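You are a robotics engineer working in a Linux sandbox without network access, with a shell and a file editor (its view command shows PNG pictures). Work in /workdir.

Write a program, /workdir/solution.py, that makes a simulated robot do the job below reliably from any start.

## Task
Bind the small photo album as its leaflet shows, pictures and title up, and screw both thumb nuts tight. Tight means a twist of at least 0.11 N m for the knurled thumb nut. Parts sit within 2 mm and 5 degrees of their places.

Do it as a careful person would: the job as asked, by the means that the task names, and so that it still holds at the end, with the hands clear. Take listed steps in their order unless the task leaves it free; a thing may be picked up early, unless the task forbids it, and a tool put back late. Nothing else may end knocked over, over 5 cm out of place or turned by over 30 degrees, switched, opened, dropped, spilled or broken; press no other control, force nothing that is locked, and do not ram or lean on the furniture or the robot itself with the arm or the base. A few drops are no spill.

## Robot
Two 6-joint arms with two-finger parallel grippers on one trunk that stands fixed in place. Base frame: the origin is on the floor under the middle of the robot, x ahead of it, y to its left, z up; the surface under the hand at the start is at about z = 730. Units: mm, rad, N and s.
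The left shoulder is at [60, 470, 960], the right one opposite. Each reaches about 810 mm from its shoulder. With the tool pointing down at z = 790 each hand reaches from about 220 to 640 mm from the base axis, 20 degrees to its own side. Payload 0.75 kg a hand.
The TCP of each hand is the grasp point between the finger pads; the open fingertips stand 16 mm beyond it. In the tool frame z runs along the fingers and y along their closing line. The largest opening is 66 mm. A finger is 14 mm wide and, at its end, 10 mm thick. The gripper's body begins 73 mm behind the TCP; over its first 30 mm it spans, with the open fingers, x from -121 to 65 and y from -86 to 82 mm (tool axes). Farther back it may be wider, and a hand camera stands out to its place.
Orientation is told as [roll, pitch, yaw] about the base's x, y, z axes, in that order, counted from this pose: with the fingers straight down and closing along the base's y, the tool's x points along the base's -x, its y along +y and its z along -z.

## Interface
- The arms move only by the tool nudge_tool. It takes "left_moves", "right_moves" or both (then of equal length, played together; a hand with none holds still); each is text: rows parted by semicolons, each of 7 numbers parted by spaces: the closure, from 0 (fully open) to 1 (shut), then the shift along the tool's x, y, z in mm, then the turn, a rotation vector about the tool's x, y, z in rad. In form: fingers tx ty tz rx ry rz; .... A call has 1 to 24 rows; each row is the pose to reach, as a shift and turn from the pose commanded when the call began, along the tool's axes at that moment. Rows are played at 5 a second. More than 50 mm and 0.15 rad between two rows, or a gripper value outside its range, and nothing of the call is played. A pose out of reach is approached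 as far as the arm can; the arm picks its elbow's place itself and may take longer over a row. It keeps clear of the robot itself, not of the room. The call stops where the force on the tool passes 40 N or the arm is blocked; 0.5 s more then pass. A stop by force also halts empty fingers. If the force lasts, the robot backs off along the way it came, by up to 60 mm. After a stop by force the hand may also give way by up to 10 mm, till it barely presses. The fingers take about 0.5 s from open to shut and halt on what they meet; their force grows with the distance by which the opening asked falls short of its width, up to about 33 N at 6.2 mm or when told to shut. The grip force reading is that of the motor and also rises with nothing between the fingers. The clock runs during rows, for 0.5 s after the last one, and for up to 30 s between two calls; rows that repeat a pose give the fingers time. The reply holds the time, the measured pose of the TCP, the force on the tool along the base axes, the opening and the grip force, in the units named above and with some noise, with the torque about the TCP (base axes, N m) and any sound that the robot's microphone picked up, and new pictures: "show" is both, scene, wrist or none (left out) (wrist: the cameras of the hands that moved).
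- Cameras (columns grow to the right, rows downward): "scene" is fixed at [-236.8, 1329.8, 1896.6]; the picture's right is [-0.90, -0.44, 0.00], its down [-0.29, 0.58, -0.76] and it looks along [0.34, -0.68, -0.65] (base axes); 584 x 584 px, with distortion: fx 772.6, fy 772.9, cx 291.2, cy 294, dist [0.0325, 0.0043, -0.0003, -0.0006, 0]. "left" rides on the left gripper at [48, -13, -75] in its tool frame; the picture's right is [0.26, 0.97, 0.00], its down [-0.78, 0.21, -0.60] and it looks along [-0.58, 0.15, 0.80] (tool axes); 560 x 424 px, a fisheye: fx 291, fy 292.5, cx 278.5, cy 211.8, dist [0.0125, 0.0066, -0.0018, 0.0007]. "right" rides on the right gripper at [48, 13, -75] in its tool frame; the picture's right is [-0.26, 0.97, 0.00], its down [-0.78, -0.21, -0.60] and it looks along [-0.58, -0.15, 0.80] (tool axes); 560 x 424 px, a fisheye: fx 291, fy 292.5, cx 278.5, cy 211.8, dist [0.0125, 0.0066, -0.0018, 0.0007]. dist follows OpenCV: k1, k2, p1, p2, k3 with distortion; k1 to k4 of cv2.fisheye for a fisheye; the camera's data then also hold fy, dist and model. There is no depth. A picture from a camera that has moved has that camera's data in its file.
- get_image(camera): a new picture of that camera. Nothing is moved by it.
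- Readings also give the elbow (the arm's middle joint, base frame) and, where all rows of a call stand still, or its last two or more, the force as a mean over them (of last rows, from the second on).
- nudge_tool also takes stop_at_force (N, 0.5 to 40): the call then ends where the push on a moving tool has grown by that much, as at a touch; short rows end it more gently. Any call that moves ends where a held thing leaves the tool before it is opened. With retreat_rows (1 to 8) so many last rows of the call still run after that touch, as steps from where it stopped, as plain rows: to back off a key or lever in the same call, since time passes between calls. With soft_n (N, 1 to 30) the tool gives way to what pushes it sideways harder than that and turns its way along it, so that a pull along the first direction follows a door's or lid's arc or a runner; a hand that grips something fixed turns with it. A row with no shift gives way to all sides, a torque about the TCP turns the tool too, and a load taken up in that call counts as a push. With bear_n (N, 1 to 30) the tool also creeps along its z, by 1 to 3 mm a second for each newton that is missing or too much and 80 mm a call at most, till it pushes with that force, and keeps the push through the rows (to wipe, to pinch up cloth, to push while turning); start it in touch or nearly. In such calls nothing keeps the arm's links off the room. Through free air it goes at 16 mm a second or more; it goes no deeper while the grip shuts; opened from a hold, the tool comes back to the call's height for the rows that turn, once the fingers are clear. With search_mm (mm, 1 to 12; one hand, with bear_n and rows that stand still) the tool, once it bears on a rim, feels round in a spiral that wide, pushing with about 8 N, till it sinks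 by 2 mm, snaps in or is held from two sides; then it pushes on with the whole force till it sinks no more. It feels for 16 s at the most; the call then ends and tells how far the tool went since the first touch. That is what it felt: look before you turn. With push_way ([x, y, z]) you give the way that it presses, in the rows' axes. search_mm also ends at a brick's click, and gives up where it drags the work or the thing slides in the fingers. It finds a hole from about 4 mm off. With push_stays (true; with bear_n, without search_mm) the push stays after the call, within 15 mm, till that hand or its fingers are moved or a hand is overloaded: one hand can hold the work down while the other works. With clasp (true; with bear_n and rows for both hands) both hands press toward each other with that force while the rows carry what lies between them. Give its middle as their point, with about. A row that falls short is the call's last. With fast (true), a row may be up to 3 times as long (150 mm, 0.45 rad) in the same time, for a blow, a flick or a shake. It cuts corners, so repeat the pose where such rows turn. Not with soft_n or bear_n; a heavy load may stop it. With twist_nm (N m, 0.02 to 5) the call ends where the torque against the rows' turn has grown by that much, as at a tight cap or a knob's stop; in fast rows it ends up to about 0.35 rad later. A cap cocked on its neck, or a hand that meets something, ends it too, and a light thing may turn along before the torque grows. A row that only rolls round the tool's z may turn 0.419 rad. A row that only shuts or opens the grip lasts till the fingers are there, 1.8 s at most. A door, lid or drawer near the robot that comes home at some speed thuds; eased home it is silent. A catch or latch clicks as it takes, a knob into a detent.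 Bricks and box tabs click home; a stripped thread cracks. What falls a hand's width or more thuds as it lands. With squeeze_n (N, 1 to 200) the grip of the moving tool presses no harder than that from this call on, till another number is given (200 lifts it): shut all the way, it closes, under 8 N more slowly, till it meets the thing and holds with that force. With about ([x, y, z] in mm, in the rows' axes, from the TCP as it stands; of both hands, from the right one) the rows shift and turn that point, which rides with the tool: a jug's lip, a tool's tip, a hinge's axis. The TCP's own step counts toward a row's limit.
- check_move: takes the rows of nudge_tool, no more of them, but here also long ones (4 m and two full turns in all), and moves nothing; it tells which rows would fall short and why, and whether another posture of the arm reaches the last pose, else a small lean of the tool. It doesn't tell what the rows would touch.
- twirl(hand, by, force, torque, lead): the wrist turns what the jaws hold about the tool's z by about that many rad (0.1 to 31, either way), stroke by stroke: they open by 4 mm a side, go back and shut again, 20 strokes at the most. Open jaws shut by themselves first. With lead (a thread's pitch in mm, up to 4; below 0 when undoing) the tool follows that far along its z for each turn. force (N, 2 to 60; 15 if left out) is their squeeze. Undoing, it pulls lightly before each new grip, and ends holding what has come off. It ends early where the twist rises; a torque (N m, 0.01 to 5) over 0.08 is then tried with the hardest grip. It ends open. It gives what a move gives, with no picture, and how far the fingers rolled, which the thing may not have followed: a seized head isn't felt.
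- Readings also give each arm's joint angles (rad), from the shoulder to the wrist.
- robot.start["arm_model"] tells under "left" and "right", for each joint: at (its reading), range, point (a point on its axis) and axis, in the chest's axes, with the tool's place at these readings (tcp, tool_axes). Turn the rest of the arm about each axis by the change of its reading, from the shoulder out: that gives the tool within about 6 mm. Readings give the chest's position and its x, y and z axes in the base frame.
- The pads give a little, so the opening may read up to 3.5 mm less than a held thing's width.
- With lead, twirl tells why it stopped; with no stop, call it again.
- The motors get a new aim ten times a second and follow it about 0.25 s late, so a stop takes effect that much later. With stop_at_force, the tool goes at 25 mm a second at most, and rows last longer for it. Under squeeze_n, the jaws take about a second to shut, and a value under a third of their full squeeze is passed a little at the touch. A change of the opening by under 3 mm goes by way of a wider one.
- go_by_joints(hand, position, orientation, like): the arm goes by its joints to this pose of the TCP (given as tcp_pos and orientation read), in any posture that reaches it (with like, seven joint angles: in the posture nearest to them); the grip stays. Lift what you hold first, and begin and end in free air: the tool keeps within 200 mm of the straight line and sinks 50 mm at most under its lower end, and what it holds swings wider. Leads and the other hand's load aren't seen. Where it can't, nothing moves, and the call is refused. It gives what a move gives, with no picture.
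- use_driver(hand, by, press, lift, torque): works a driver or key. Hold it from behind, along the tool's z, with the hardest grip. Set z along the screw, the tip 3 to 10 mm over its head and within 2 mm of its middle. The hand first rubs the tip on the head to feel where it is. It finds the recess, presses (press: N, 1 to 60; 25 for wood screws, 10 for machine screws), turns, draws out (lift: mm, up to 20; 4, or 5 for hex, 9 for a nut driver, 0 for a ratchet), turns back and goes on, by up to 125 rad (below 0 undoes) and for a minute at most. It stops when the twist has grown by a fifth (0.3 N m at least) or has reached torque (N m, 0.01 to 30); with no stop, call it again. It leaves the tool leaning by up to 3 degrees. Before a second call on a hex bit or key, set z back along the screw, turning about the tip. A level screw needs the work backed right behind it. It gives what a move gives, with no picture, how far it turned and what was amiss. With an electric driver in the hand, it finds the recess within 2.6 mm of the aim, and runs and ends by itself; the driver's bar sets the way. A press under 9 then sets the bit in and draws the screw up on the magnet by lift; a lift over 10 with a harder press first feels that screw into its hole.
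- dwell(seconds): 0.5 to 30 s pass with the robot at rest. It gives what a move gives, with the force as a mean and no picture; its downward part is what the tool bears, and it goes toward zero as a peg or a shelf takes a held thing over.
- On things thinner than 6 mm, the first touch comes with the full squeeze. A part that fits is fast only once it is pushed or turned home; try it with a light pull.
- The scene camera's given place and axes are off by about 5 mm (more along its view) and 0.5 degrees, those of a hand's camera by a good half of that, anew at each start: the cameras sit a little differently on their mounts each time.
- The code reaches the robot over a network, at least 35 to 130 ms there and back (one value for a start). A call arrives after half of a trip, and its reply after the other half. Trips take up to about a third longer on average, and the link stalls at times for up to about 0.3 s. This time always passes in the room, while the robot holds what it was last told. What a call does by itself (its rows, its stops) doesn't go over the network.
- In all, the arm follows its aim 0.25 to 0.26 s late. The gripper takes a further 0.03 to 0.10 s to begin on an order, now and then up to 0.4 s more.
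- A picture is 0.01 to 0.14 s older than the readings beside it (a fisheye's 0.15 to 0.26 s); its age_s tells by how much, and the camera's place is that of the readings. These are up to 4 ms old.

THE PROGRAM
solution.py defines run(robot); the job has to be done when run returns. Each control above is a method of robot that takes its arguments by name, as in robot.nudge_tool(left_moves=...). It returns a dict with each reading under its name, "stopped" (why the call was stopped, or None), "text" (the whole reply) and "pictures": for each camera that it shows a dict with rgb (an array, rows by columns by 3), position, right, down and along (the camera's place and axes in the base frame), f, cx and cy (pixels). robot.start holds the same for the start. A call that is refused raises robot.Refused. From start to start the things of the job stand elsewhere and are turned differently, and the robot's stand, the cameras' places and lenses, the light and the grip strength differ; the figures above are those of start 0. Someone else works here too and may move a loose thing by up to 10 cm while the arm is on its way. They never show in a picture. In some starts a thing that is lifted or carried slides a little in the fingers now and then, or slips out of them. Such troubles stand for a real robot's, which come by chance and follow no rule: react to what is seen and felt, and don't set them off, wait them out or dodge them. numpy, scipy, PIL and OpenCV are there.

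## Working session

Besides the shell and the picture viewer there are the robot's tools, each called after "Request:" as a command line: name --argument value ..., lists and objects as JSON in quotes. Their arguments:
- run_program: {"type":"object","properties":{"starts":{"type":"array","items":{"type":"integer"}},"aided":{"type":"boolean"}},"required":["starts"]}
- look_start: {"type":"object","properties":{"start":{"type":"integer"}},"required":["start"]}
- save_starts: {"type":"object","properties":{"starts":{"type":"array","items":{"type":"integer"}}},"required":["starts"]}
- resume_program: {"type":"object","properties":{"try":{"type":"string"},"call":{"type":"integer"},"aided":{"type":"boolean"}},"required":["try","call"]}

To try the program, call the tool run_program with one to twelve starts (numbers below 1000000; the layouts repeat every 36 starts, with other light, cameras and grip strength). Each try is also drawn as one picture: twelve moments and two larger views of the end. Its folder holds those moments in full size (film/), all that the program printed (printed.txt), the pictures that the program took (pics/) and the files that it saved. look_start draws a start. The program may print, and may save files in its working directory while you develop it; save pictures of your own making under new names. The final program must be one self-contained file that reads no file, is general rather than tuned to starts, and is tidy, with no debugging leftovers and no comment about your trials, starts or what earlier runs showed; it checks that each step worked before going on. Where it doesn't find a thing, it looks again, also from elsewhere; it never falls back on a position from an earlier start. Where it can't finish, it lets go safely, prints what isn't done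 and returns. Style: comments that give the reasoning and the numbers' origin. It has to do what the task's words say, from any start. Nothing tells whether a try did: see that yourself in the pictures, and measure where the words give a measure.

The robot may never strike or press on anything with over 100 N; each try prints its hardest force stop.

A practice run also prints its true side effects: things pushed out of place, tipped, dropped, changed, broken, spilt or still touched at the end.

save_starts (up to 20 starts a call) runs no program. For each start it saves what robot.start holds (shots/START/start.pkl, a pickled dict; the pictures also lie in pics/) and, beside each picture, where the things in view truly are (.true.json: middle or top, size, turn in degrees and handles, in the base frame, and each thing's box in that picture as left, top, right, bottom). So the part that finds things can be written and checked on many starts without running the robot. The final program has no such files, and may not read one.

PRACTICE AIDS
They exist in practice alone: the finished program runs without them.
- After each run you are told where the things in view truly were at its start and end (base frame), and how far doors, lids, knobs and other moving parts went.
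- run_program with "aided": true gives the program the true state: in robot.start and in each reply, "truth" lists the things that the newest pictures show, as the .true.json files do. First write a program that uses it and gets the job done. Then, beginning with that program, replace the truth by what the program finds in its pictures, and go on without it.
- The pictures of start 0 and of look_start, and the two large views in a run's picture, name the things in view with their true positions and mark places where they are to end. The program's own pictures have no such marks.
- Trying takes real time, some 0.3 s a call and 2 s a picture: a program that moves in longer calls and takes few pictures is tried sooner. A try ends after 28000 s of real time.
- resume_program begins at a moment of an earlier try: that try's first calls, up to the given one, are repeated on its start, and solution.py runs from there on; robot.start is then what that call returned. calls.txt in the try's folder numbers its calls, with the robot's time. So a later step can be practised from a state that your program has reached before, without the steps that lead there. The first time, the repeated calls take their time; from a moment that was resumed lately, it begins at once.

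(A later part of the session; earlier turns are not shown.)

```bash
cd /workdir && cat src/h_scene.py
```

```text
# ----------------------------------------------------------------------------------- the scene

PARTS_LEVEL = 747.0     # most parts lie on a rest, with their upper side at about this height
UNMOVED = spread(1.5, 1.5, 1, 0.02, 0.012, 0.015)       # how a part seems to move between postures


def shown(view, colour, points):
    """How likely each point is to show a material, and whether the picture holds it at all."""
    pixels = view.pixels(points).reshape(1, -1, 2)
    return sample(view.colour(colour), pixels)[0], sample(view.clear, pixels)[0] > 0


def share_shown(views, colour, points):
    likes, seen = np.hstack([shown(view, colour, points) for view in views])
    return (likes * seen).sum() / max(seen.sum(), len(points) / 5)


def plausible(fit):
    """Whether a part could rest there; the leaflet's drawings stand upright and higher."""
    lean = abs(fit.pose[2, 0]) if fit.shape is SPACER_STRIP else lean_of(fit.pose)
    return 715 < fit.pose[2, 3] < 800 and (fit.shape is NUT or lean < 0.7)


def sightings_in(view, shapes):
    """What a picture shows of these kinds of parts. The finds stay with the picture."""
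    unsought = [shape for shape in shapes if shape not in view.sightings]
    plan = Plan(view, PARTS_LEVEL) if unsought else None
    for shape in unsought:
        view.sightings[shape] = [Sighting(fit) for fit in find_in_view(shape, plan)
                                 if plausible(fit)]
    return [sighting for shape in shapes for sighting in view.sightings[shape]]


def jig_shown(view, place):
    """How clearly a picture shows pine around the back cover and posts on it, if it lies so."""
    rim = np.vstack([patch(190, 0, middle=(0, 42 * a)) for a in (-1, 1)])
    posts = [np.array([(x, HOLE_Y, z) for z in range(10, 33, 2)]) for x in (-HOLE_X, HOLE_X)]
    return (share_shown([view], "pine", carry(place, rim))
            * min(share_shown([view], "brass", carry(place, post)) for post in posts)) ** 2


def landmarks(views):
    """Sightings of the covers and pages, for a calibration; as yet they may differ by 45 mm."""
    shapes, chosen = [BACK_COVER, FRONT_COVER, *PAGES], []
    finds = [(view, sighting) for view in views for sighting in sightings_in(view, shapes)]
    for shape in shapes:
        own = sorted(((view, s, s.place()) for view, s in finds if s.key is shape),
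                     key=lambda find: find[1].support)
        votes = np.array([jig_shown(view, place) if shape is BACK_COVER else sighting.support
                          for view, sighting, place in own])
        if len(own) and votes.max() > 0.05:
            agree = np.array([[np.linalg.norm((a - b)[:2, 3]) < 45 and a[:3, 0] @ b[:3, 0] > 0.9
                               for *_, a in own] for *_, b in own])
            best = itertools.compress(own, agree[np.argmax(agree @ votes)])
            chosen += {view: sighting for view, sighting, _ in best}.values()
    return chosen


class Ground:
    """Where the pictures have shown free table, pine wood and the flat pink mailer, which isn't
    part of the job. Newer pictures outweigh older."""

    CELL = 3.0
    SPOTS = grid(np.arange(100, 790, CELL), np.arange(-520, 680, CELL))

    def __init__(self):
        self.free, self.pine, self.mailer, self.table = np.zeros((4, *self.SPOTS.shape[:2]), "f")

    def add(self, view):
        eye = view.pose[:3, 3] - (0, 0, TABLE)
        slant = np.linalg.norm(self.SPOTS[..., :2] - eye[:2], axis=2) / eye[2]
        trust = np.clip(1.4 - slant, 0, 0.7)        # none beyond 55 degrees off the plumb
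        for height in (TABLE + 15, TABLE + 1):      # a rest's top and foot
            pixels = view.pixels(self.SPOTS + (0, 0, height))
            weight = trust * sample(view.clear, pixels)
            pine, bare = (sample(view.colour(name), pixels) for name in ("pine", "bare"))
            self.pine += weight * bare * (pine - 2 * (bare - pine) - self.pine) / 2
        self.free += weight * (sample(view.colour("table"), pixels) - self.free)
        self.mailer += weight * (sample(view.colour("pink"), pixels) - self.mailer)
        # The table is what lies between the larger patches of its wood.
        wood = cv2.findNonZero(np.uint8(cv2.blur(self.free, (9, 9)) > 0.6))
        if wood is not None:
            cv2.fillConvexPoly(self.table, cv2.convexHull(wood), 1)

    def cells(self, points):
        """The indices of the cells that hold these points."""
        index = np.int32((points[..., :2] - self.SPOTS[0, 0, :2]) / self.CELL + 0.5)
        return tuple(np.clip(index[..., 1 - k], 0, self.free.shape[k] - 1) for k in (0, 1))

    def rests(self, jig):
        """Pose and length of each rest: the rectangle that takes in most pine and least table."""
        pine, found = self.pine * self.table, []
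        pine[self.cells(carry(jig, patch(260, 104, step=2)))] = -0.3
        for length in REST_LENGTHS:
            size = (round(length / self.CELL) | 1, round(REST_WIDTH / self.CELL) | 1)
            best, place = 0.1 * size[0] * size[1], None
            for turned, place_of in turned_maps(pine, pine > 0.3, self.SPOTS, (self.CELL,) * 2,
                                                (40, 16), 1.5):
                _, score, _, cell = cv2.minMaxLoc(box_sum(turned, size))
                if score > best:
                    best, place = score, raised(place_of(*cell), TABLE)
            if place is not None:
                found.append((place, length))
                pine[self.cells(carry(place, patch(length + 12, REST_WIDTH + 12, step=2)))] = -0.3
        return found


def same_spot(shape, place, other):
    if shape is NUT:
        return np.linalg.norm((place - other)[:2] @ (0, 0, NUT_HEIGHT / 2, 1)) < 14
    return overlap(place, other, shape.width) > 0.45


class Part:
    """A loose part as it was last seen."""

    def __init__(self, shape, place):
        self.shape, self.support = shape, 0
        self.seen = False       # by the latest pictures
        self.laid = False       # where it lies, by the robot
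        self.riders = []        # the parts that came up with it when it was lifted
        self.put_at(place)

    def put_at(self, place):
        self.pose, self.covariance, self.views = place, spread(5, 5, 5, 0.1, 0.1, 0.1), []

    def take_over(self, fit):
        """Adopts a new fit, but keeps the pictures that showed the part better."""
        before = self.middle
        self.pose, self.covariance, self.seen = fit.pose, fit.covariance, True
        moved = np.linalg.norm(self.middle - before)
        if moved > 5 or fit.support > 0.4 * self.support:
            self.support, self.views = fit.support, fit.views
        self.laid = self.laid and moved < 20

    @property
    def middle(self):
        return carry(self.pose, (0, 0, self.shape.height / 2))

    @property
    def may_be_rolled(self):
        """Whether a spacer may lean sideways, which the pictures hardly show.

        Rolled by over 11 degrees, its diagonal, it turns on in the jaws and levers the posts over.
        Only one that rests on two different heights can lie so, unless it was laid there with care.
        """
        pitch, roll = abs(self.pose[2, :2])
        return self.shape is SPACER_STRIP and not self.laid and (pitch > 0.035 or roll > 0.26)

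    def is_at(self, place):
        return same_spot(self.shape, place, self.pose)

    def gap_over(self, points):
        """How far the part's underside is above each point; NaN where it isn't above or below."""
        up = self.pose[2, :3]
        own = carry(inverse(self.pose), points)
        gaps = -own[:, 2] / up[2]
        inside = (abs(own + gaps[:, None] * up)[:, :2] < (LENGTH / 2, self.shape.width / 2)).all(1)
        return np.where(inside, gaps, np.nan)

    def meets(self, other):
        """Whether the two overlap as seen from above."""
        return other is not self and any(
            np.isfinite(flat.gap_over(carry(part.pose, part.shape.top(3)))).any()
            for flat, part in ((self, other), (other, self)) if flat.shape is not NUT)

    def is_wedged_in(self, page):
        """Whether this is a spacer that runs over a page's board and on under its photos."""
        if self.shape is not SPACER_STRIP or not page.shape.is_page:
            return False
        if self in page.riders and page in self.riders:
            return True
        points = carry(self.pose, patch(LENGTH - 4, 6, SPACER, 2))
        x, y, _ = carry(inverse(page.pose), points).T
        board, photos = (points[(abs(x) < 80) & (low < y) & (y < high)]
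                         for low, high in ((13, 27), (-24, 5)))
        return (len(board) > 15 and len(photos) > 40 and bool(self.views)
                and share_shown(self.views, "grey", board) > 0.6
                and share_shown(self.views, "grey", photos) < 0.2)

    def lies_on(self, other):
        """Whether this part is in the way of lifting another."""
        if not self.meets(other):
            return False
        if self.is_wedged_in(other) or other.is_wedged_in(self):
            return self.shape.is_page
        if self in other.riders or other in self.riders:
            return self in other.riders
        if self.shape is NUT:
            return other.gap_over(self.middle[None])[0] < 0
        points = carry(other.pose, other.shape.top(3) * (1, 1, 0.5))
        gaps = self.gap_over(points) + self.shape.thickness / 2
        shared = np.isfinite(gaps)
        if shared.sum() < 3:
            return False
        evidence = np.clip(gaps[shared].mean() / 5, -1, 1)
        # Where a spacer meets a leaf, the colour tells better than the heights which is on top.
        for spacer, leaf, sign in ((self, other, 1), (other, self, -1)):
            if spacer.shape is SPACER_STRIP and leaf.shape not in (SPACER_STRIP, NUT):
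                for view in spacer.views:
                    grey, seen = shown(view, "grey", points[shared])
                    evidence += sign * ((2 * grey - 1) * seen).sum() / (len(grey) + 40)
        return evidence > 0


class Scene:
    """The jig, the rests and the parts that are not yet on the posts."""

    def __init__(self, jig):
        self.jig = flat_pose(*jig[:2, 3], JIG_TOP, yaw_of(jig))
        self.ground, self.rests, self.parts = Ground(), [], []
        self.stacked = []       # the leaves on the posts
        self.nutted = {}        # for each post that has a nut, by its x: whether that is tight

    @property
    def stack_height(self):
        """The height at which the next leaf will rest; a spacer is as thick as the photos."""
        return COVER + sum(shape.thickness for shape in self.stacked)

    @property
    def next_shape(self):
        return (LEAVES + [NUT])[len(self.stacked)]

    @property
    def free_post(self):
        return -HOLE_X if HOLE_X in self.nutted else HOLE_X

    def seats(self, shape):
        """The poses in which a part of this kind is in its place, if its turn were now."""
        if shape is NUT:
            return [self.post(self.free_post) @ flat_pose(0, 0, -NUT_SINKS, yaw)
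                    for yaw in np.arange(12) * np.pi / 6]
        seat = self.jig @ pose((0, HOLE_Y - shape.hole_y, self.stack_height))
        return [seat, seat @ HALF_TURN] if shape is SPACER_STRIP else [seat]

    def post(self, x):
        """The pose of a post's tip."""
        return self.jig @ pose((x, HOLE_Y, POST_TOP))

    def offsets(self, shape, place):
        """For each hole of a part at this pose: its distance from its post, and its height over
        the place where it belongs."""
        seat = min(self.seats(shape), key=lambda seat: -seat[:3, 0] @ place[:3, 0])
        misses = carry(place, shape.holes) - carry(seat, shape.holes)
        return np.linalg.norm(misses[:, :2], axis=1), misses[:, 2]

    def is_threaded(self, shape, place):
        """Whether the part whose turn it is has the posts through its holes, if it lies so."""
        aside, above = self.offsets(shape, place)
        if shape is NUT:    # one that stands beside the post is 8 mm from it at least
            return shape is self.next_shape and aside[0] < 6 and above[0] < NUT_SINKS + 2
        return (shape is self.next_shape and aside.max() < 3 and place[2, 2] > 0.95
                and -5 < above.min() and above.max() < POST_TOP - self.stack_height - 3)

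    def is_over_seat(self, part):
        """Whether a loose part reaches over the stack."""
        points = carry(inverse(self.jig), carry(part.pose, part.shape.top()))
        over = (abs(points[:, :2]) < (LENGTH / 2 + 2, LEAF_WIDTH / 2 + 2)).all(1)
        return (over & (points[:, 2] > self.stack_height + 1)).any()

    def surface(self, without):
        """Points, a millimetre apart, on the upper side of everything but one part."""
        fixtures = [(raised(self.jig, TABLE - JIG_TOP), JIG)]
        fixtures += [(place, rest_patches(length)) for place, length in self.rests]
        points = [carry(place, patch(length, width, height, 1, middle))
                  for place, patches in fixtures for length, width, height, middle in patches]
        # Beside a spacer the photos of the page below stand as high as the spacer will.
        top = self.stacked[-1] if self.stacked else BACK_COVER
        top = PAGES[0] if top.is_page else BACK_COVER
        things = [(top, raised(self.jig, self.stack_height - top.thickness))]
        things += [(NUT, self.post(x)) for x in self.nutted]
        things += [(part.shape, part.pose) for part in self.parts if part is not without]
        return np.vstack(points + [carry(place, shape.top(1)) for shape, place in things])

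    def wedge_in(self, part):
        """The spacer, if any, that is stuck in a part."""
        return next((other for other in self.parts if other.is_wedged_in(part)), None)

    def stuck_to(self, part):
        """The same, or else the page in which a part is stuck."""
        return self.wedge_in(part) or next(filter(part.is_wedged_in, self.parts), None)

    def burden_of(self, part):
        """The first part, if any, that lies on a part or on the spacer that is stuck in it."""
        wedge = self.wedge_in(part)
        return next((other for other in self.parts if other is not part
                     and (other.lies_on(part) or wedge and other.lies_on(wedge))), None)

    def rises(self, part, lifted, view):
        """For each neighbour of a part that is now at the pose `lifted`: 1 if it has come up too,
        -1 if it has stayed down, and 0 if the picture doesn't tell."""
        rises, doubt = {}, spread(4, 4, 4, 0.1, 0.1, 0.05)
        for other in filter(part.meets, self.parts):
            up, down = (Fit(other.shape, [view], move @ other.pose, doubt)
                        for move in (lifted @ inverse(part.pose), np.eye(4)))
            say('  rider?', other.shape.name, 'up %.0f %.2f down %.0f %.2f' % (up.support, up.share, down.support, down.share))  # dbg
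            # The fingers hide much of it, and chance edges make up a share of about 0.1.
            rises[other] = sum(sign for sign, fit, rival in ((1, up, down), (-1, down, up))
                               if fit.support > 6 and fit.share > max(0.2, 1.7 * rival.share))
        return rises

    def of(self, shape):
        return [part for part in self.parts if part.shape is shape]

    def update(self, views):
        """Takes in new pictures, made with empty hands."""
        shapes, due = dict.fromkeys(LEAVES[len(self.stacked):] + [NUT]), self.next_shape
        for view in views:
            self.ground.add(view)
            sightings_in(view, shapes)
        self.rests = self.ground.rests(self.jig)
        parts = [part for shape in shapes for part in self.revise(shape, views)]
        if due in BLANKS and not any(part.shape is due and part.seen for part in parts):
            if blanks := self.revise(BLANKS[due], views):
                parts = blanks + [part for part in parts if part.shape is not due]
        self.parts = [part for part in parts if not self.is_mirage(part, parts)]

    def revise(self, shape, views):
        """The parts of one kind: those that the pictures confirm or at least don't rule out."""
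        known, fits, found = self.of(shape), [], []
        finds = [(view, sighting) for view in views for sighting in sightings_in(view, [shape])]
        for view, sighting in sorted(finds, key=lambda find: -find[1].support):
            guess = sighting.place()
            on_table = self.ground.table[self.ground.cells(guess[:3, 3])]
            if on_table and not any(same_spot(shape, guess, fit.pose) for _, fit in fits):
                fit = confirmed(shape, views, guess, first_doubt(view, guess), shape is NUT)
                fits += [(fit.support, fit)] if fit else []
        # What is known of a part counts too, unless a fresh find explains the pictures better.
        for part in known:
            part.seen = False
            fit = confirmed(shape, views, part.pose, part.covariance + UNMOVED)
            fits += [(1.2 * fit.support, fit)] if fit else []
        for _, fit in sorted(fits, key=lambda entry: -entry[0]):
            if not any(part.is_at(fit.pose) for part in found):
                found.append(next((part for part in known
                                   if part.is_at(fit.pose) and part not in found),
                                  Part(shape, fit.pose)))
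                found[-1].take_over(fit)
        gone = 0.65 if shape is NUT else 0.35       # the share of bare wood that rules a part out
        unseen = [part for part in known if part not in found
                  and not any(other.is_at(part.pose) for other in found)
                  and share_shown(views, "bare", carry(part.pose, shape.core)) < gone]
        parts = sorted(found, key=lambda part: -part.support) + unseen
        return parts if shape in (SPACER_STRIP, NUT) else parts[:1]

    def is_mirage(self, part, parts):
        """Whether a find is a part that is in its place already, a spot in a photo, or a dark
        edge of the robot's stand, which would be a spacer higher up than any pile reaches."""
        if part.shape is SPACER_STRIP and part.middle[2] > TABLE + 38:
            if not self.is_over_seat(part):
                return True
        if part.shape is SPACER_STRIP and self.stacked:
            top = self.seats(SPACER_STRIP)[0]
            below = part.middle[2] < top[2, 3] - 1 or self.stacked[-1] is SPACER_STRIP
            aside = np.linalg.norm(carry(inverse(top), part.middle)[1:])
            return below and part.is_at(top) and aside < 9
        if part.shape is NUT:
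            on_post = any(part.is_at(self.post(x)) for x in self.nutted)
            around = part.middle + ring(6) * 6
            return on_post or any((leaf.gap_over(around) > -PAGE_PHOTOS).all()
                                  for leaf in parts if leaf.shape.is_page)
        return False


def confirmed(shape, views, guess, doubt, any_way_up=False):
    """A fit to the four pictures that show a spot best, if two of them bear it out."""
    def worth(view):
        seen = shown(view, "bare", carry(guess, shape.top(10)))[1].mean()
        return seen / np.linalg.norm(view.pose[:3, 3] - guess[:3, 3]) ** 2 if seen > 0.25 else 0

    views = sorted(filter(worth, views), key=worth)[-4:]
    if len(views) < 2:
        return None
    fit = Fit(shape, views, guess, doubt)
    if any_way_up and believable(fit):
        fit = fit_nut(views, fit.pose)
    least = (8, 0.5) if shape is NUT else (12, 0.25)
    agreeing = sum(w.sum() > least[0] and w.mean() > least[1] for w in fit.weights if len(w))
    solid = share_shown(views, "bare", carry(fit.pose, shape.core)) < 0.2
    if shape.is_blank:      # photos or a title would take up two fifths of one half
        halves = [carry(fit.pose, patch(150, 24, shape.thickness, middle=(0, y))) for y in (-9, 9)]
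        solid = all(share_shown(views, shape.colour, half) > 0.8 for half in halves)
    return fit if believable(fit) and plausible(fit) and agreeing >= 2 and solid else None
```

```bash
cd /workdir && cat src/i_planning.py
```

```text
# ------------------------------------------------------------------------------------ planning
# A hold is a part's pose in the tool's axes. Choices are weighed by costs without a unit.

GRIP_DEPTH = 2.5            # how far the fingertips reach below a leaf where there is room
NUT_DEPTH = 5.5             # and beyond the middle of a nut's head
TILTS = np.radians(np.arange(-30, 51, 5))       # beyond these the gripper's body meets the table
REGRASP_COST = 4.0          # of laying a part down somewhere better and taking it again
NOTHING = np.zeros((0, 3))  # no points
TIPS_TO_TOOL = pose((0, 0, -FINGERTIP))


def opening_for(shape):
    """Five millimetres to spare on each side, as far as the gripper opens."""
    return min(FULL_OPENING, shape.width + 10)


def tilt_of(tools):
    return np.arctan2(-tools[..., 2, 0], -tools[..., 2, 2])


def reach_costs(arm, tools):
    """An arm's cost for each pose; it is endless where the hand would meet the robot's stand."""
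    return np.where(meets_stand(tools), np.inf, arm.kinematics.stretch(tools))


class Relief:
    """The heights of all that the hand must keep clear of, with 2 mm to spare all round."""

    CELL = 1.5
    CORNER, SIZE = np.array([0.0, -600.0]), np.array([600, 900])
    BODY = patch(180, 164, -73, 26, middle=(-28, 0))        # the gripper's, from its description

    def __init__(self, scene, without, floor=TABLE):
        points = scene.surface(without)
        points = points[np.argsort(points[:, 2])]
        heights = np.full(self.SIZE, floor, np.float32)
        heights[self.cells(points)] = points[:, 2]
        self.heights, self.wide, self.broad = (cv2.dilate(heights, np.ones((cells, cells)))
                                               for cells in (3, 9, 17))

    def cells(self, points):
        index = np.clip(np.int32((points[..., :2] - self.CORNER) / self.CELL), 0, self.SIZE - 1)
        return index[..., 0], index[..., 1]

    def under(self, points):
        return self.heights[self.cells(points)]

    def lift(self, tools, shape=None, wide=False):
        """How far the tool must rise from each pose to grip or free a part there, or stay shut.

        With `wide` the fingers keep 6 mm away from things.
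        """
        held, inner = (shape.width / 2, opening_for(shape) / 2) if shape else (0, 0)
        finger = [(x, y, FINGERTIP) for x in (-7, 0, 7)
                  for y in (held, inner, inner + 5, inner + 9.5)]
        finger += [(x, inner + y, FINGERTIP - rise) for rise in (12, 40)
                   for x in (-7 - 0.35 * rise, 0, 8 + 0.2 * rise) for y in (0, 9.5 + 0.5 * rise)]
        fingers = spots_of(tools, np.vstack([finger, np.multiply(finger, (1, -1, 1))]))
        body = spots_of(tools, self.BODY)
        below = (self.wide if wide else self.heights)[self.cells(fingers)]
        return np.maximum((below - fingers[..., 2]).max(1, initial=0),
                          (self.broad[self.cells(body)] - body[..., 2]).max(1) + 3)


# Across a leaf, with the camera toward either end, at any offset from the middle and any tilt.
LEAF_GRASPS = np.array([flip @ tool_pose(offset, 0, 0, 0, tilt) @ TIPS_TO_TOOL
                        for flip in (np.eye(4), HALF_TURN) for offset in range(-75, 76, 10)
                        for tilt in TILTS])


def rolled(place, angle, height=0.0):
    """A leaf's pose, turned about a line along it."""
    return place @ pose((0, 0, height), (angle, 0, 0)) @ pose((0, 0, -height))


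def grip_frame(part):
    """A part's pose as the hand takes it. A spacer is too narrow to tell its roll."""
    if part.shape is not SPACER_STRIP:
        return part.pose
    return rolled(part.pose, -np.arctan2(*part.pose[2, 1:3]), SPACER / 2)


def leaf_grasps(part, relief):
    """Poses of the tool at a leaf or spacer, what each lacks of the full depth, and its cost."""
    shape, place = part.shape, grip_frame(part)
    # The hand leans sideways as the leaf does, or 3 degrees less so that its lower finger gets
    # deeper. Gripped more askew, a leaf turns onto its edge in the jaws.
    eases = (0, -0.05 * np.sign(place[2, 1])) if abs(place[2, 1]) > 0.05 else (0,)
    frames = np.repeat([rolled(place, ease) for ease in eases], len(LEAF_GRASPS), axis=0)
    tools = frames @ np.tile(LEAF_GRASPS, (len(eases), 1, 1))
    corners = [(x, side * shape.width / 2, FINGERTIP) for side in (-1, 1) for x in (-7, 7)]
    higher_tip = spots_of(inverse(place) @ tools, corners)[..., 2].reshape(-1, 2, 2).min(2).max(1)
    tools[:, :3, 3] -= frames[:, :3, 2] * (higher_tip + GRIP_DEPTH)[:, None]
    lift = relief.lift(tools, shape)
    tools[:, :3, 3] += frames[:, :3, 2] * lift[:, None]
    # Under 1.5 mm of bite a grasp grows doubtful; on a page the photos' edge may still catch.
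    lacking = np.maximum(0, lift - GRIP_DEPTH - (shape.thickness - 1.5))
    return tools, lift, (0.15 * lift + (0.4 if shape.is_page else 2.0) * lacking ** 1.5
                         + 0.12 * np.minimum(relief.lift(tools, shape, wide=True), 5))


def nut_grasps(part, relief):
    """Poses of the tool at a nut's head. The jaws close across the axis of one that leans."""
    axis, asides = part.pose[:3, 2], np.array([-3.5, 0, 3.5])
    yaws = np.arange(24) * np.pi / 12
    if lean_of(part.pose) > 0.3:
        yaws = np.arctan2(axis[1], axis[0]) + np.array([0, np.pi])
    tools = np.array([tool_pose(*carry(part.pose, (0, 0, NUT_HEAD)), yaw, tilt)
                      @ pose((aside, 0, NUT_DEPTH - FINGERTIP))
                      for yaw in yaws for tilt in TILTS for aside in asides])
    lift = relief.lift(tools, NUT)
    tools[:, 2, 3] += lift
    # Laid down at the utmost tilt, the nut should stand nearly upright.
    tilts = tilt_of(inverse(part.pose) @ tools)
    return tools, lift, ((lift / 2.5) ** 2 + abs(np.resize(asides, len(tools))) / 3
                         + abs(tilts - np.clip(tilts, TILTS[0], TILTS[-1])) / 0.05)


def seating_costs(arm, shape, grasps, seats, relief, leeway=1.0):
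    """What it costs to bring a part to each seat (rows) with each grasp (in the part's axes).

    Also returns how far above its seat it must be let go, which is little for a leaf: one that
    falls down the posts tends to wedge. A spacer is let go over the photos beside it.
    """
    tools = (np.array(seats)[:, None] @ grasps).reshape(-1, 4, 4)
    lift = relief.lift(tools, shape)
    tilt = tilt_of(tools)
    limit = {SPACER_STRIP: 3.0, NUT: -3.5}.get(shape, 0.0) + 4 * leeway
    possible = ((lift < limit) & (abs(tools[:, 2, 1]) < 0.09 * leeway)
                & (abs(tilt - 0.1) < 0.45 + 0.1 * leeway))
    costs = np.where(possible, reach_costs(arm, tools) + (tilt / 0.38) ** 2, np.inf)
    return costs.reshape(len(seats), -1), lift.reshape(len(seats), -1)


def offset_of(grasps):
    """How far from a leaf's middle the fingertips are, toward the camera's end."""
    return spots_of(grasps, [(0, 0, FINGERTIP)])[..., 0, 0] * -np.sign(grasps[..., 1, 1])


def offset_costs(shape, grasps):
    """Best is an offset of 20 mm: then the camera sees both holes of a held leaf."""
    leeway = {SPACER_STRIP: 30, NUT: np.inf}.get(shape, 45)
    return ((offset_of(grasps) - 20) / leeway) ** 2


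def failure_costs(tools, failures):
    """Poses near one at which the hand has failed are shunned."""
    apart = [np.linalg.norm((tools - failure)[:, :3, 1:] * (60, 20, 1), axis=(1, 2))
             for failure in failures]
    return sum(3 * np.exp(-(distance / 20) ** 2) for distance in apart)


def reaches_from_above(arm, tool):
    return arm.reaches(tool, backed(tool, 100))


class Grasp:
    """The cheapest way to take a part: straight to its seat or, failing that, to lay it down.

    A hand that is `poised` over the part stays there unless another grasp is clearly better.
    """

    def __init__(self, scene, arms, part, seats, failures, poised=None):
        self.part, self.stuck, self.cost, self.lift = part, scene.stuck_to(part), np.inf, np.inf
        self.wanted = bool(seats) and not part.may_be_rolled and not self.stuck
        shape, relief = part.shape, Relief(scene, part)
        tools, lifts, costs = (nut_grasps if shape is NUT else leaf_grasps)(part, relief)
        costs = costs + failure_costs(tools, failures)
        grasps = inverse(grip_frame(part)) @ tools
        awkward = offset_costs(shape, grasps) + (tilt_of(tools) / 0.9) ** 2
        if shape.is_blank:      # it is to tip over, so it is taken by its end and from beyond it
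            awkward = np.minimum(((offset_of(grasps) - 65) / 15) ** 2
                                 + ((tilt_of(tools) - 0.8) / 0.2) ** 2, 2 * REGRASP_COST + awkward)
        if self.stuck and shape.is_page:        # it is to be turned upright, square to the hand
            helping = Draw(inverse(part.pose) @ self.stuck.pose).helping
            awkward += (tilt_of(tools) / 0.25) ** 2 + 8 * (room_between(grasps, helping) < 1.07)
        options = []
        for arm in arms:
            taking = costs + reach_costs(arm, tools)
            if poised:
                apart = np.linalg.norm((tools - poised.tool)[:, :3] * (40, 40, 40, 1), axis=(1, 2))
                taking += np.where(arm is poised.arm, np.minimum(apart / 40, 0.8), 0.8)
            ways = [(None, REGRASP_COST * bool(seats) + awkward / 2)]
            if self.wanted:
                ways += zip(seats, seating_costs(arm, shape, grasps, seats, relief)[0] + awkward)
            options += [(taking[i] + cost[i], arm, seat, i) for seat, cost in ways
                        for i in np.flatnonzero(taking + cost < 60)]
        reaches = functools.cache(lambda arm, i: reaches_from_above(arm, tools[i]))
        for total, arm, seat, i in sorted(options, key=lambda option: option[0])[:600]:
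            if reaches(arm, i) and (seat is None or reaches_from_above(arm, seat @ grasps[i])):
                self.cost, self.arm, self.tool, self.lift = total, arm, tools[i], lifts[i]
                self.direct = seat is not None  # dbg
                break

    def stations(self, scene):
        """Where the hand looks at the part from, on its way down."""
        height = max(40, Relief(scene, None).lift(self.tool[None], FRONT_COVER)[0] + 15)
        return backed(self.tool, height + 55), backed(self.tool, height)


class Pull:
    """The cheapest way to draw a leaf from where the hand can't straddle it.

    That is close to the robot's stand or far out. The shut fingers reach in at a slant, hook
    behind the leaf and go by `way`, toward the middle of the table.
    """

    def __init__(self, scene, arms, part, failures):
        # Heights are off by a millimetre or two, but the table is never above what lies on it.
        place, half = grip_frame(part), part.shape.width / 2
        self.part, self.cost, relief = part, np.inf, Relief(scene, part, min(TABLE, place[2, 3]))
        across, lengths = unit(np.cross(place[:3, 0], (0, 0, 1))), np.arange(0, 91, 5.0)
        # A page is pulled more unwillingly than a spacer, since it may plough under others.
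        effort = (2 if part.shape is SPACER_STRIP else 3) * REGRASP_COST
        # Hooked at its middle, a leaf slides as it lies and needs room all along. Hooked near an
        # end, it turns, and its other end swings back toward the table's edge: a second choice.
        hooks = [(0, 0), *itertools.product((-75, -60, -45, 45, 60, 75), (-0.4, 0, 0.4))]
        edge, ground = np.linspace(-LENGTH / 2, LENGTH / 2, 35), scene.ground
        # A roll about the fingers gets the last joint away from the end of its range.
        for (offset, swerve), roll, side, tilt in itertools.product(
                hooks, (0, -0.3, 0.3), (-1, 1), (0.55, 0.7)):
            back = carry(place, (offset, side * half, 0))
            front = carry(place, [(x, -side * half, 0) for x in ([offset] if offset else edge)])
            way = turn((0, 0, swerve)) @ across * side
            hook = back - across * side * (6 + 10 * abs(swerve)) - (0, 0, GRIP_DEPTH)
            tool = (tool_pose(*hook, np.arctan2(way[1], way[0]), tilt) @ pose(rotation=(0, 0, roll))
                    @ pose((-7, 0, -FINGERTIP)))
            lifts = relief.lift(np.array([pose(way * length) @ tool for length in lengths]))
            ahead = relief.under(front + (lengths + 3)[:, None, None] * way)
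            count = leading((lifts < GRIP_DEPTH + 2 + 5 * abs(roll))
                            & (ahead < front[:, 2] + 4).all(1))
            if count < 5 or not ground.table[ground.cells(hook)]:
                continue
            # The mailer slides away before a leaf, so the pull ends soon after it gets there.
            half_leaf = carry(place, [(x, -side * half, 0) for x in edge if x * offset >= 0])
            mailer = ground.mailer[ground.cells(half_leaf + lengths[:, None, None] * way)] > 0.5
            count = min(count, max(5, 2 + leading(mailer.sum(1) < 2)))
            tool, way = raised(tool, lifts[:count].max()), way * lengths[count - 1]
            for arm in arms:
                middle = (380, scene.jig[1, 3] + 0.3 * arm.kinematics.shoulder[1])
                before, after = (np.linalg.norm(spot[:2] - middle) for spot in (back, back + way))
                cost = (effort + after / 200 + (after - before) / 25
                        + abs(swerve) + tilt + 2 * abs(roll) + 2 * bool(offset)
                        + (reach_costs(arm, tool[None]) + failure_costs(tool[None], failures))[0])
                if after < before - 10 and cost < self.cost and self.can_pull(arm, tool, way):
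                    self.cost, self.arm, self.tool, self.way = cost, arm, tool, way

    @staticmethod
    def can_pull(arm, tool, way):
        return arm.reaches(tool, pose(way) @ tool, tool @ pose((0, 0, -150)))

    def stations(self, scene):
        """The fingers go in along their own length, which passes under the edge of the stand."""
        return self.tool @ pose((0, 0, -150)), self.tool @ pose((0, 0, -95))


class Drag(Pull):
    """The cheapest way to slide a spacer on the table to where the fingers can straddle it.

    The shut fingers press on its top, which takes no room beside it, and go by `way`. They aim
    some 7 mm too low, which makes about as many newtons; the spacer follows most of the way.
    """

    def __init__(self, scene, arms, part, failures):
        self.part, self.cost, height = part, np.inf, part.pose[2, 3]
        if part.shape is not SPACER_STRIP or height > TABLE + 8:
            return
        relief, place = Relief(scene, part), flat_pose(*part.middle[:2], TABLE, yaw_of(part.pose))
        tools = np.array([place @ tool_pose(offset, aside, SPACER, quarter * np.pi / 2, tilt)
                          @ pose((-7 * np.sign(tilt), 0, -FINGERTIP))
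                          for offset in range(-60, 61, 20) for aside in (-4, 0, 4)
                          for quarter in range(4) for tilt in (-0.3, 0, 0.3, 0.6)])
        touches = spots_of(inverse(place) @ tools, [(0, 0, FINGERTIP)])[:, 0, :2]
        pressing = (1.5 * REGRASP_COST + np.linalg.norm(touches / (80, 8), axis=1)
                    + abs(tilt_of(tools)) + failure_costs(tools, failures))
        ways = sorted(self.ways(scene, arms, relief, place), key=lambda option: option[0])
        for after, way in ways[:30]:
            clear = np.all([relief.lift(pose(share * way) @ tools) <= 0
                            for share in np.linspace(0, 1, 6)], 0)
            for arm in arms:
                costs = np.where(clear, after + pressing + reach_costs(arm, tools)
                                 + reach_costs(arm, pose(way) @ tools), np.inf)
                for i in np.argsort(costs)[:12]:
                    tool = raised(tools[i], min(0, height - TABLE) - 6)
                    if costs[i] < self.cost and self.can_pull(arm, tool, way):
                        self.cost, self.arm, self.tool, self.way = costs[i], arm, tool, way

    @staticmethod
    def ways(scene, arms, relief, place):
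        """The ways that a spacer is free to go, each with the cost of taking it afterward."""
        ground, outline = scene.ground, carry(place, patch(LENGTH - 6, SPACER_WIDTH - 8))
        for direction in ring(16) @ place[:3, :3].T:
            for length in range(10, 111, 10):
                way = direction * length
                cells = ground.cells(outline + way)
                if ((relief.under(outline + way) > TABLE).any() or not ground.table[cells].all()
                        or (ground.mailer[cells] > 0.5).sum() > 1):
                    break
                if length in (30, 50, 70, 90, 110):
                    moved = Part(SPACER_STRIP, pose(0.8 * way) @ place)
                    tools, _, costs = leaf_grasps(moved, relief)
                    costs += offset_costs(SPACER_STRIP, inverse(moved.pose) @ tools) / 2
                    taking = min((costs + reach_costs(arm, tools)).min() for arm in arms)
                    yield taking + length / 100, way


def plan_seating(scene, arm, part, hold, seats=None):
    """The seat for a held part and the height over it at which to let go; None if none suits."""
    seats, grasp = seats or scene.seats(part.shape), inverse(hold)
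    costs, lifts = seating_costs(arm, part.shape, grasp[None], seats, Relief(scene, part), 1.8)
    return next(((seats[i], lifts[i, 0]) for i in np.argsort(costs[:, 0])
                 if costs[i, 0] < np.inf and reaches_from_above(arm, seats[i] @ grasp)), None)


def resting_places(scene, shape, relief, jutting=NOTHING):
    """Level poses in which a part can lie, on free table or across a rest, and their costs.

    `jutting` are the points, in the part's axes, of anything that is stuck in it.
    """
    ground = scene.ground
    free = (ground.free > 0.5) & (relief.under(ground.SPOTS) == TABLE)
    room = cv2.distanceTransform(cv2.medianBlur(np.uint8(free), 3), cv2.DIST_L2, 3) * ground.CELL
    spots = ground.SPOTS[::4, ::4][room[::4, ::4] > shape.width / 2 + 12] + (0, 0, TABLE)
    places = np.tile([flat_pose(0, 0, 0, yaw) for yaw in np.arange(24) * np.pi / 12],
                     (len(spots), 1, 1))
    places[:, :3, 3] = np.repeat(spots, 24, axis=0)
    outline = np.vstack([patch(shape.length, shape.width, step=12), jutting])
    spare = room[ground.cells(spots_of(places, outline))].min(1, initial=99)
    places, costs = places[spare > 7], 18 / np.minimum(spare[spare > 7], 30)
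    # Rails give the fingers room to reach below a leaf. Laid over one rail only, it tips by some
    # degrees until its other end is on the table.
    across = [(rest @ flat_pose(x, y, RAIL_HEIGHT, np.radians(side * 90 + skew)), abs(y) / 70)
              for rest, length in scene.rests for side in (-1, 1) for skew in (-30, -15, 0, 15, 30)
              for y in (-100, -80, -12, 0, 12, 80, 100) for x in np.arange(-length, length, 8)
              if abs(x) + 60 * abs(np.tan(np.radians(skew))) + shape.width / 4 + 15 < length / 2]
    if across and shape is not NUT:
        across, tipping = map(np.array, zip(*across))
        around = spots_of(across, np.vstack([patch(shape.length + 10, shape.width + 10, step=8),
                                             jutting]))
        clear = (np.isin(relief.under(around) - TABLE, (0, REST_BOARD, RAIL_HEIGHT)).all(1)
                 & (ground.table[ground.cells(around)].mean(1) > 0.9))
        places, costs = np.vstack([places, across[clear]]), np.r_[costs, tipping[clear]]
    return places, costs + np.linalg.norm(places[:, :2, 3] - scene.jig[:2, 3], axis=1) / 300


def costs_to_seat(scene, arms, shape, relief, places):
    """What it will cost to take a part from each of these places to its seat."""
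    # The grasps that would do, reckoned with the fingertips as low as the part's underside.
    grasps = np.array([flip @ tool_pose(offset, 0, 7 * abs(np.sin(tilt)), 0, tilt) @ TIPS_TO_TOOL
                       for flip in (np.eye(4), HALF_TURN) for tilt in TILTS[2:-2:2]
                       for offset in ((0,) if shape is NUT else (20, 40))])
    costs = [reach_costs(arm, places[:, None] @ grasps) + offset_costs(shape, grasps)
             + seating_costs(arm, shape, grasps, scene.seats(shape), relief)[0].min(0)
             for arm in arms]
    return np.min(costs, (0, 2), initial=2 * REGRASP_COST)


def costs_to_right(arms, relief, places, yaw):
    """What it will cost to stand up a nut that lies at each place, its head toward a yaw.

    That takes the utmost tilt, and room to spare, since the nut may roll toward the stand.
    """
    tools = places @ tool_pose(0, 0, NUT_DEPTH, yaw, TILTS[-1]) @ TIPS_TO_TOOL
    reach = np.min([reach_costs(arm, pose((-30, 0, 0)) @ tools) for arm in arms], 0)
    return np.minimum(reach + relief.lift(tools, NUT) / 3, 2 * REGRASP_COST)


def plan_parking(scene, arms, arm, part, grasp, spacer=None, falls=None):
    """Where to lay a held part down so that it is easy to go on from there.

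    `grasp` is the tool's pose in the part's axes and `spacer` that of a spacer by which it hangs.
    A nut may be bound to fall over, toward the yaw `falls`. Returns the pose in which to let go.
    """
    shape, relief = part.shape, Relief(scene, part)
    held, jutting = (shape, NOTHING) if spacer is None else (
        SPACER_STRIP, carry(spacer, patch(LENGTH + 10, SPACER_WIDTH + 10, step=12)))
    places, costs = resting_places(scene, shape, relief, jutting)
    costs += reach_costs(arm, places @ grasp)
    order = np.argsort(costs)[:min(4000, np.isfinite(costs).sum())]
    places, costs = places[order], costs[order]
    costs += (costs_to_seat(scene, arms, shape, relief, places) if falls is None
              else costs_to_right(arms, relief, places, falls))
    lifts = relief.lift(places @ grasp, held)
    for i in np.argsort(costs + lifts / 8)[:400]:
        place = raised(places[i], lifts[i])
        if reaches_from_above(arm, place @ grasp):
            return place
    return None


def plan_turning(scene, arm, part, grasp):
    """Where a held leaf can stand on its far end, 20 degrees past upright, and tip over.

    It falls between the open fingers and, if it is held by its end and from beyond it, past the
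    hand. Returns the tool's pose and the spot where the leaf will lie, or None.
    """
    if offset_of(grasp) < 40 or tilt_of(grasp) < 0.45:
        return None
    places, costs = resting_places(scene, part.shape, Relief(scene, part))
    costs[places[:, 2, 3] > TABLE] = np.inf
    end = (LENGTH / 2, 0, 0)
    tools = (places @ pose(end, (0, -np.radians(110), 0)) @ pose(end)
             @ (HALF_TURN if grasp[1, 1] > 0 else np.eye(4)) @ grasp)
    costs = 3 * costs + reach_costs(arm, tools)     # room counts most, since the leaf may skid
    for i in np.argsort(costs)[:min(1000, np.isfinite(costs).sum())]:
        # With the forearm rolled by over 2 rad, the hand would swing wide on its way there.
        if arm.reaches(tools[i], raised(tools[i], 120)) and abs(arm.joints_for(tools[i])[3]) < 2:
            return tools[i], places[i, :3, 3]
    return None


def choose(scene, arms, failures, poised=None):
    """The next move: the part whose turn it is or else what lies on it or over its seat."""
    shape, options = scene.next_shape, []
    in_the_way = [part for part in scene.parts if scene.is_over_seat(part)]
    for part in scene.of(shape) or scene.of(BLANKS.get(shape)):
        first, moves = (in_the_way + [part])[0], 0
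        while moves < 3 and (upper := scene.burden_of(first)):
            first, moves = upper, moves + 1
        due = first.shape is shape and all(other is first for other in in_the_way)
        plan = Grasp(scene, arms, first, scene.seats(shape) * due, failures, poised)
        if plan.stuck and plan.lift > GRIP_DEPTH + 1.5 and not first.laid:
            # The fingers can't get beside the page's board, so it may be lifted by its spacer.
            plan = min(plan, Grasp(scene, arms, plan.stuck, [], failures, poised),
                       key=lambda plan: plan.cost)
        if plan.cost > 2 * REGRASP_COST and first.shape is not NUT:
            plan = min(plan, *(move(scene, arms, first, failures) for move in (Pull, Drag)),
                       key=lambda plan: plan.cost)
        # A part with few edges found may be half hidden, or not there at all.
        doubtful = part.support < 60 and shape is not NUT
        touching = any(map(part.meets, scene.parts))    # and so perhaps stuck
        options.append((plan.cost + 10 * moves + 2 * doubtful + 3 * touching, plan))
    cost, plan = min(options, key=lambda option: option[0], default=(np.inf, None))
    return plan if cost < np.inf else None
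```

```bash
cd /workdir && cat src/j_survey.py && cat exp/s4.py exp/s6.py exp/off.py && W=200 tools/lg.sh 038_start449 1 400 | grep -n -i "spacer\|press\|SETBACK" | head -60
```

```text
# ------------------------------------------------------------------------------ looking around

# Stations of the tool as x and y from the jig, height, yaw and tilt; y and yaw are mirrored for
# the right arm. The camera looks back past the fingers, away from the side that its yaw tells.
OVERVIEW = [(-75, 330, 980, np.pi, -0.25), (65, 330, 980, np.pi, -0.2), (185, 300, 960, np.pi, 0),
            (65, 480, 980, np.pi / 2, -0.1), (65, 330, 980, np.pi / 2, 0),
            (65, 170, 960, np.pi / 2, 0)]
AT_THE_JIG = [(0, 20, 880, np.pi / 2, 0), (0, 40, 860, np.pi / 2, 0.3),
              (30, 10, 880, -np.pi / 2, -0.2), (50, 40, 900, np.pi, 0)]
AHEAD = np.array([335.0, 0.0])      # the middle of the space that both arms reach


class Hands:
    """Both arms. They take turns, because one that is close by bends the other's way."""

    def __init__(self, robot):
        self.arms = [Arm(robot, side) for side in ("left", "right")]
        self.arm, self.priors = self.arms[1], {}
        for arm in self.arms:
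            arm.take_aim()

    def use(self, arm):
        if arm is not self.arm:
            self.arm.park()
            self.arm = arm

    def look_from(self, x, y, z, yaw, tilt):
        """A picture from this station or the nearest within reach, in a list; else none."""
        arm = self.arm
        home = np.array([360, 0.6 * arm.kinematics.shoulder[1]])
        for share, swerve in itertools.product(np.arange(0, 0.9, 0.08), (0, 0.3, -0.3)):
            place = tool_pose(*((x, y) + share * (home - (x, y))), z, yaw + swerve, tilt)
            if arm.reaches(place):
                arm.travel(place)
                return [arm.look()]
        return []

    def tour(self, arm, stations, origin):
        """Pictures from some stations. The table ends sooner on the right than on the left."""
        self.use(arm)
        arm.grip(FULL_OPENING)
        side, scale = (1, 1.0) if arm.side == "left" else (-1, 0.55)
        return [view for x, y, z, yaw, tilt in stations for view in
                self.look_from(origin[0] + x, origin[1] + side * scale * y, z, side * yaw, tilt)]

    def gauge_camera(self, views):
        """Learns a camera's place on the tool and its colour cast from its first pictures."""
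        arm = self.arm
        arm.kinematics.errors[10:], information = calibrate_mount(views)
        prior = np.diag(ERROR_SIGMA ** -2.0)
        prior[10:, 10:] = np.linalg.inv(np.linalg.inv(information)
                                        + spread(0.3, 0.3, 0.3, 0.001, 0.001, 0.001))
        self.priors[arm.kinematics] = (arm.kinematics.errors.copy(), prior)
        for view in views:
            view.refresh()
        arm.cast = colour_cast(views)
        for view in views:
            view.balance(arm.cast)

    def survey(self):
        """Looks over the table with both hands, learns the arms' errors and finds the parts."""
        views, origin = [], AHEAD
        for arm in self.arms:
            own = self.tour(arm, OVERVIEW, origin)
            self.gauge_camera(own)
            views += own
            origin = self.find_jig(views, origin)[:2, 3]
            views += self.tour(arm, AT_THE_JIG, origin)
        scene = Scene(self.find_jig(views, origin))
        scene.update(views)
        return scene

    def find_jig(self, views, origin):
        """Calibrates the arms with these pictures, and with more if they don't show the jig."""
        for shift in ((0, -120), (60, 100), (-40, -200), None):
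            sightings = landmarks(views)
            if sum(sighting.key is BACK_COVER for sighting in sightings) >= 2:
                places = calibrate(self.priors, sightings)
                say('calibrated', len(sightings), 'misfit', np.percentile([s.misfit for s in sightings], [50, 80, 95]), show(places[BACK_COVER]))  # dbg
                for view in views:
                    view.refresh()
                return places[BACK_COVER]
            if shift:
                views += self.tour(self.arm, OVERVIEW[-2:] + AT_THE_JIG[-1:], origin + shift)
        raise Setback("the jig with the back cover isn't to be seen")

    def look_at(self, scene, spot):
        """Looks at a spot from three sides, with the arm that is nearer to it."""
        self.use(min(self.arms, key=lambda arm: np.linalg.norm(arm.kinematics.shoulder - spot)
                     - 60 * (arm is self.arm)))
        self.arm.grip(FULL_OPENING)
        toward = self.arm.kinematics.shoulder - spot
        yaws = np.arctan2(toward[1], toward[0]) + np.array([-0.9, 0, 0.9])
        scene.update([view for yaw in yaws for view in self.look_from(
            spot[0] + 60 * np.cos(yaw), spot[1] + 60 * np.sin(yaw), 910, yaw, 0)])

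    def search(self, scene, attempt):
        """Looks over the whole table again, each time from other places and other sides."""
        shift = 45 * ring(5)[2 * attempt % 5, :2]
        stations = [np.add(station, (0, 0, -40, 0.5 * (-1) ** attempt, 0)) for station in OVERVIEW]
        stations += [(0, 330, 920, 0, 0), (0, 130, 920, 0.3, 0), (170, 90, 920, 2.4, 0.2)]
        for arm in sorted(self.arms, key=lambda arm: arm is not self.arm):
            scene.update(self.tour(arm, stations, scene.jig[:2, 3] + shift))
import sys; sys.path.insert(0,'/workdir/exp')
from off import *
import time
name,a,b,x,y=sys.argv[1],*map(int,sys.argv[2:6])
R=Run(name); sc=R.scene; sc.update(R.views(0,54))
for v in R.views(55,b): sc.ground.add(v)
if a: 
    sc.parts=[p for p in sc.parts if p.shape is NUT]
    sc.update(R.views(a,b))
tell(sc)
for part in sorted(sc.of(SPACER_STRIP),key=lambda p:np.linalg.norm(p.middle[:2]-(x,y)))[:1 if a else 4]:
  for C in (Pull,Drag):
    t=time.time(); P=C(sc,R.arms,part,[]); print('%.1fs'%(time.time()-t),P.cost<np.inf and (describe(P),show(P.tool)))
  G=Grasp(sc,R.arms,part,[],[]); print(G.cost<np.inf and describe(G))
import sys; sys.path.insert(0,'/workdir/exp')
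from off import *
R=Run('038_start453'); sc=R.scene; sc.update(R.views(0,54))
for v in R.views(55,160): sc.ground.add(v)
sc.parts=[p for p in sc.parts if p.shape is not PAGES[0]]
sc.parts.remove(min(sc.of(SPACER_STRIP),key=lambda p:np.linalg.norm(p.middle[:2]-(358,367))))
sc.stacked=LEAVES[:2]; tell(sc)
part=sc.of(PAGES[1])[0]; arms=R.arms
G=Grasp(sc,arms,part,sc.seats(part.shape),[]); print(describe(G)); arm=G.arm
grasp=inverse(part.pose)@G.tool
shape, relief = part.shape, Relief(scene:=sc, part)
places, costs = resting_places(scene, shape, relief)
print(len(places)); costs += reach_costs(arm, places @ grasp)
order = np.argsort(costs)[:min(4000, np.isfinite(costs).sum())]
places, costs = places[order], costs[order]
seat=costs_to_seat(scene, arms, shape, relief, places); costs+=seat
lifts = relief.lift(places @ grasp, shape)
print(len(places))
import time; t=time.time()
k=0
for n,i in enumerate(np.argsort(costs + lifts / 8)):
    place = raised(places[i], lifts[i]); ok=reaches_from_above(arm, place @ grasp)
    if n<12 or ok:
        print(n,show(place),costs[i].round(1),seat[i].round(1),ok, arm.kinematics.joints_for(place@grasp), arm.kinematics.joints_for(backed(place@grasp,100)))
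        k+=ok
        if k>5: break
print(time.time()-t)
g=sc.ground; im=np.uint8(np.dstack([g.pine,g.free,g.mailer]).clip(0,1)*255)
for p in sc.parts: im[g.cells(carry(p.pose,p.shape.top(1)))]=128
cv2.imwrite('/tmp/a.png',cv2.resize(im[::-1],None,fx=2,fy=2,interpolation=0))
"""Offline views of a recorded run: R=Run('022_start6'); R.view(call); R.scene (after survey); R.arms"""
import sys,pickle,os,glob; sys.path.insert(0,'/workdir')
import lib
from lib import *
np.set_printoptions(precision=1,suppress=True,linewidth=200)
def load(d):
    out=[]
    with open(d+'/calls.pkl','rb') as f:
        while True:
            try: out.append(pickle.load(f))
            except EOFError: break
    return out
class Run:
    def __init__(s,name,fresh=False):
        s.d=d='/workdir/runs/'+name; s.C=load(d); s.start=s.C[0][3]; s.n=0; s.offline=True; s.Refused=RuntimeError
        files=sorted(glob.glob(d+'/pics/*.png'),key=lambda f:int(os.path.basename(f).split('_')[0])); files=[f for f in files if int(os.path.basename(f).split('_')[0])>0]
        s.file=dict(zip([c[0] for c in s.C[1:] if c[3]['pictures']],files))
        lib.LIVE[0]=s
        if os.path.exists(d+'/cal.pkl') and not fresh:
            s.arms=[Arm(s,h) for h in('left','right')]
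            cal,jig=pickle.load(open(d+'/cal.pkl','rb'))
            for a,(e,c) in zip(s.arms,cal): a.kinematics.errors,a.cast=e,c
            s.scene=Scene(jig)
        else:
            s.hands=Hands(s); s.arms=s.hands.arms; s.scene=s.hands.survey()
            pickle.dump(([(a.kinematics.errors,a.cast) for a in s.arms],s.scene.jig),open(d+'/cal.pkl','wb'))
    def reply(s,n):
        r=s.C[n][3]
        return dict(r,pictures={k:dict(p,rgb=cv2.imread(s.file[n])[...,::-1].copy()) for k,p in r['pictures'].items()})
    def nudge_tool(s,**a):
        if a.get('show'):
            s.n=min(n for n in s.file if n>s.last); s.last=s.n
        else: s.n=min(s.n+1,min(n for n in s.file if n>s.last)-1)
        return s.reply(s.n) if a.get('show') else s.C[s.n][3]
    last=0
    go_by_joints=nudge_tool
    def arm_at(s,n):
        a=s.C[n][2]; arm=s.arms[(a.get('hand') or ('left' if 'left_moves' in a else 'right'))=='right']; arm.read(s.C[n][3]); return arm
    def view(s,n):
        arm=s.arm_at(n); v=View(arm.kinematics,s.reply(n)['pictures'][arm.side],arm.joints,arm.opening); v.balance(arm.cast); v.number=n; return v
    def views(s,a,b): return [s.view(n) for n in s.file if a<=n<=b]
10:101 PLAN Pull spacer left cost 8.2 at [215.6 368.6 744.8 11.6 1.8 97.1] n279 off 73 tilt 32 ask -6 [76.96 -21.83 0.]
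11:108 PLAN Pull spacer left cost 8.9 at [214.8 369. 745.5 0.4 0.2 97.1] n160 off -0 tilt 32 ask -0 [24.81 3.11 0.]
12:114 PLAN Pull spacer left cost 8.4 at [214.3 367.8 745.4 -10.3 0.4 97.5] n169 off 75 tilt 30 ask -8 [86.74 -24. 0.]
13:120 PLAN Pull spacer left cost 8.9 at [213.7 368.7 745. -11.9 0. 97.] n168 off 0 tilt 32 ask -0 [24.82 3.03 0.]
16:140 PLAN Pull spacer left cost 8.5 at [245. 372.3 746.5 5.1 -0.1 97.6] n149 off 75 tilt 30 ask -9 [86.78 -23.85 0.]
20:167 PLAN Grasp spacer left cost 3.5 at [232.8 363.9 745.7 -12.5 -0.4 120.3] n127 off 55 tilt 15 ask 12 lift 4.4 direct
24:206 PLACED spacer ([0.4, 0.3, -0.5, -0.7, -0.2, 0.]), 142, 0.62))
25:206 DONE spacer
39:322 PLAN Grasp spacer left cost 8.0 at [260.1 372.2 744.6 -8.6 1.2 111.2] n233 off 65 tilt 14 ask 9 lift 5.6 direct
41:337 PLAN Grasp spacer left cost 9.0 at [261. 371.3 745. -6.2 0.5 111.3] n90 off -25 tilt 35 ask 6 lift 5.1 direct
43:352 PLAN Grasp spacer left cost 4.3 at [260.3 371.8 746.4 -4.2 0.6 111.5] n111 off 55 tilt 14 ask 4 lift 4.6 direct
45:367 PLAN Grasp spacer left cost 8.7 at [261.1 371.6 745.5 -3. 0.6 111.4] n137 off 75 tilt 14 ask 3 lift 5.2 direct
```

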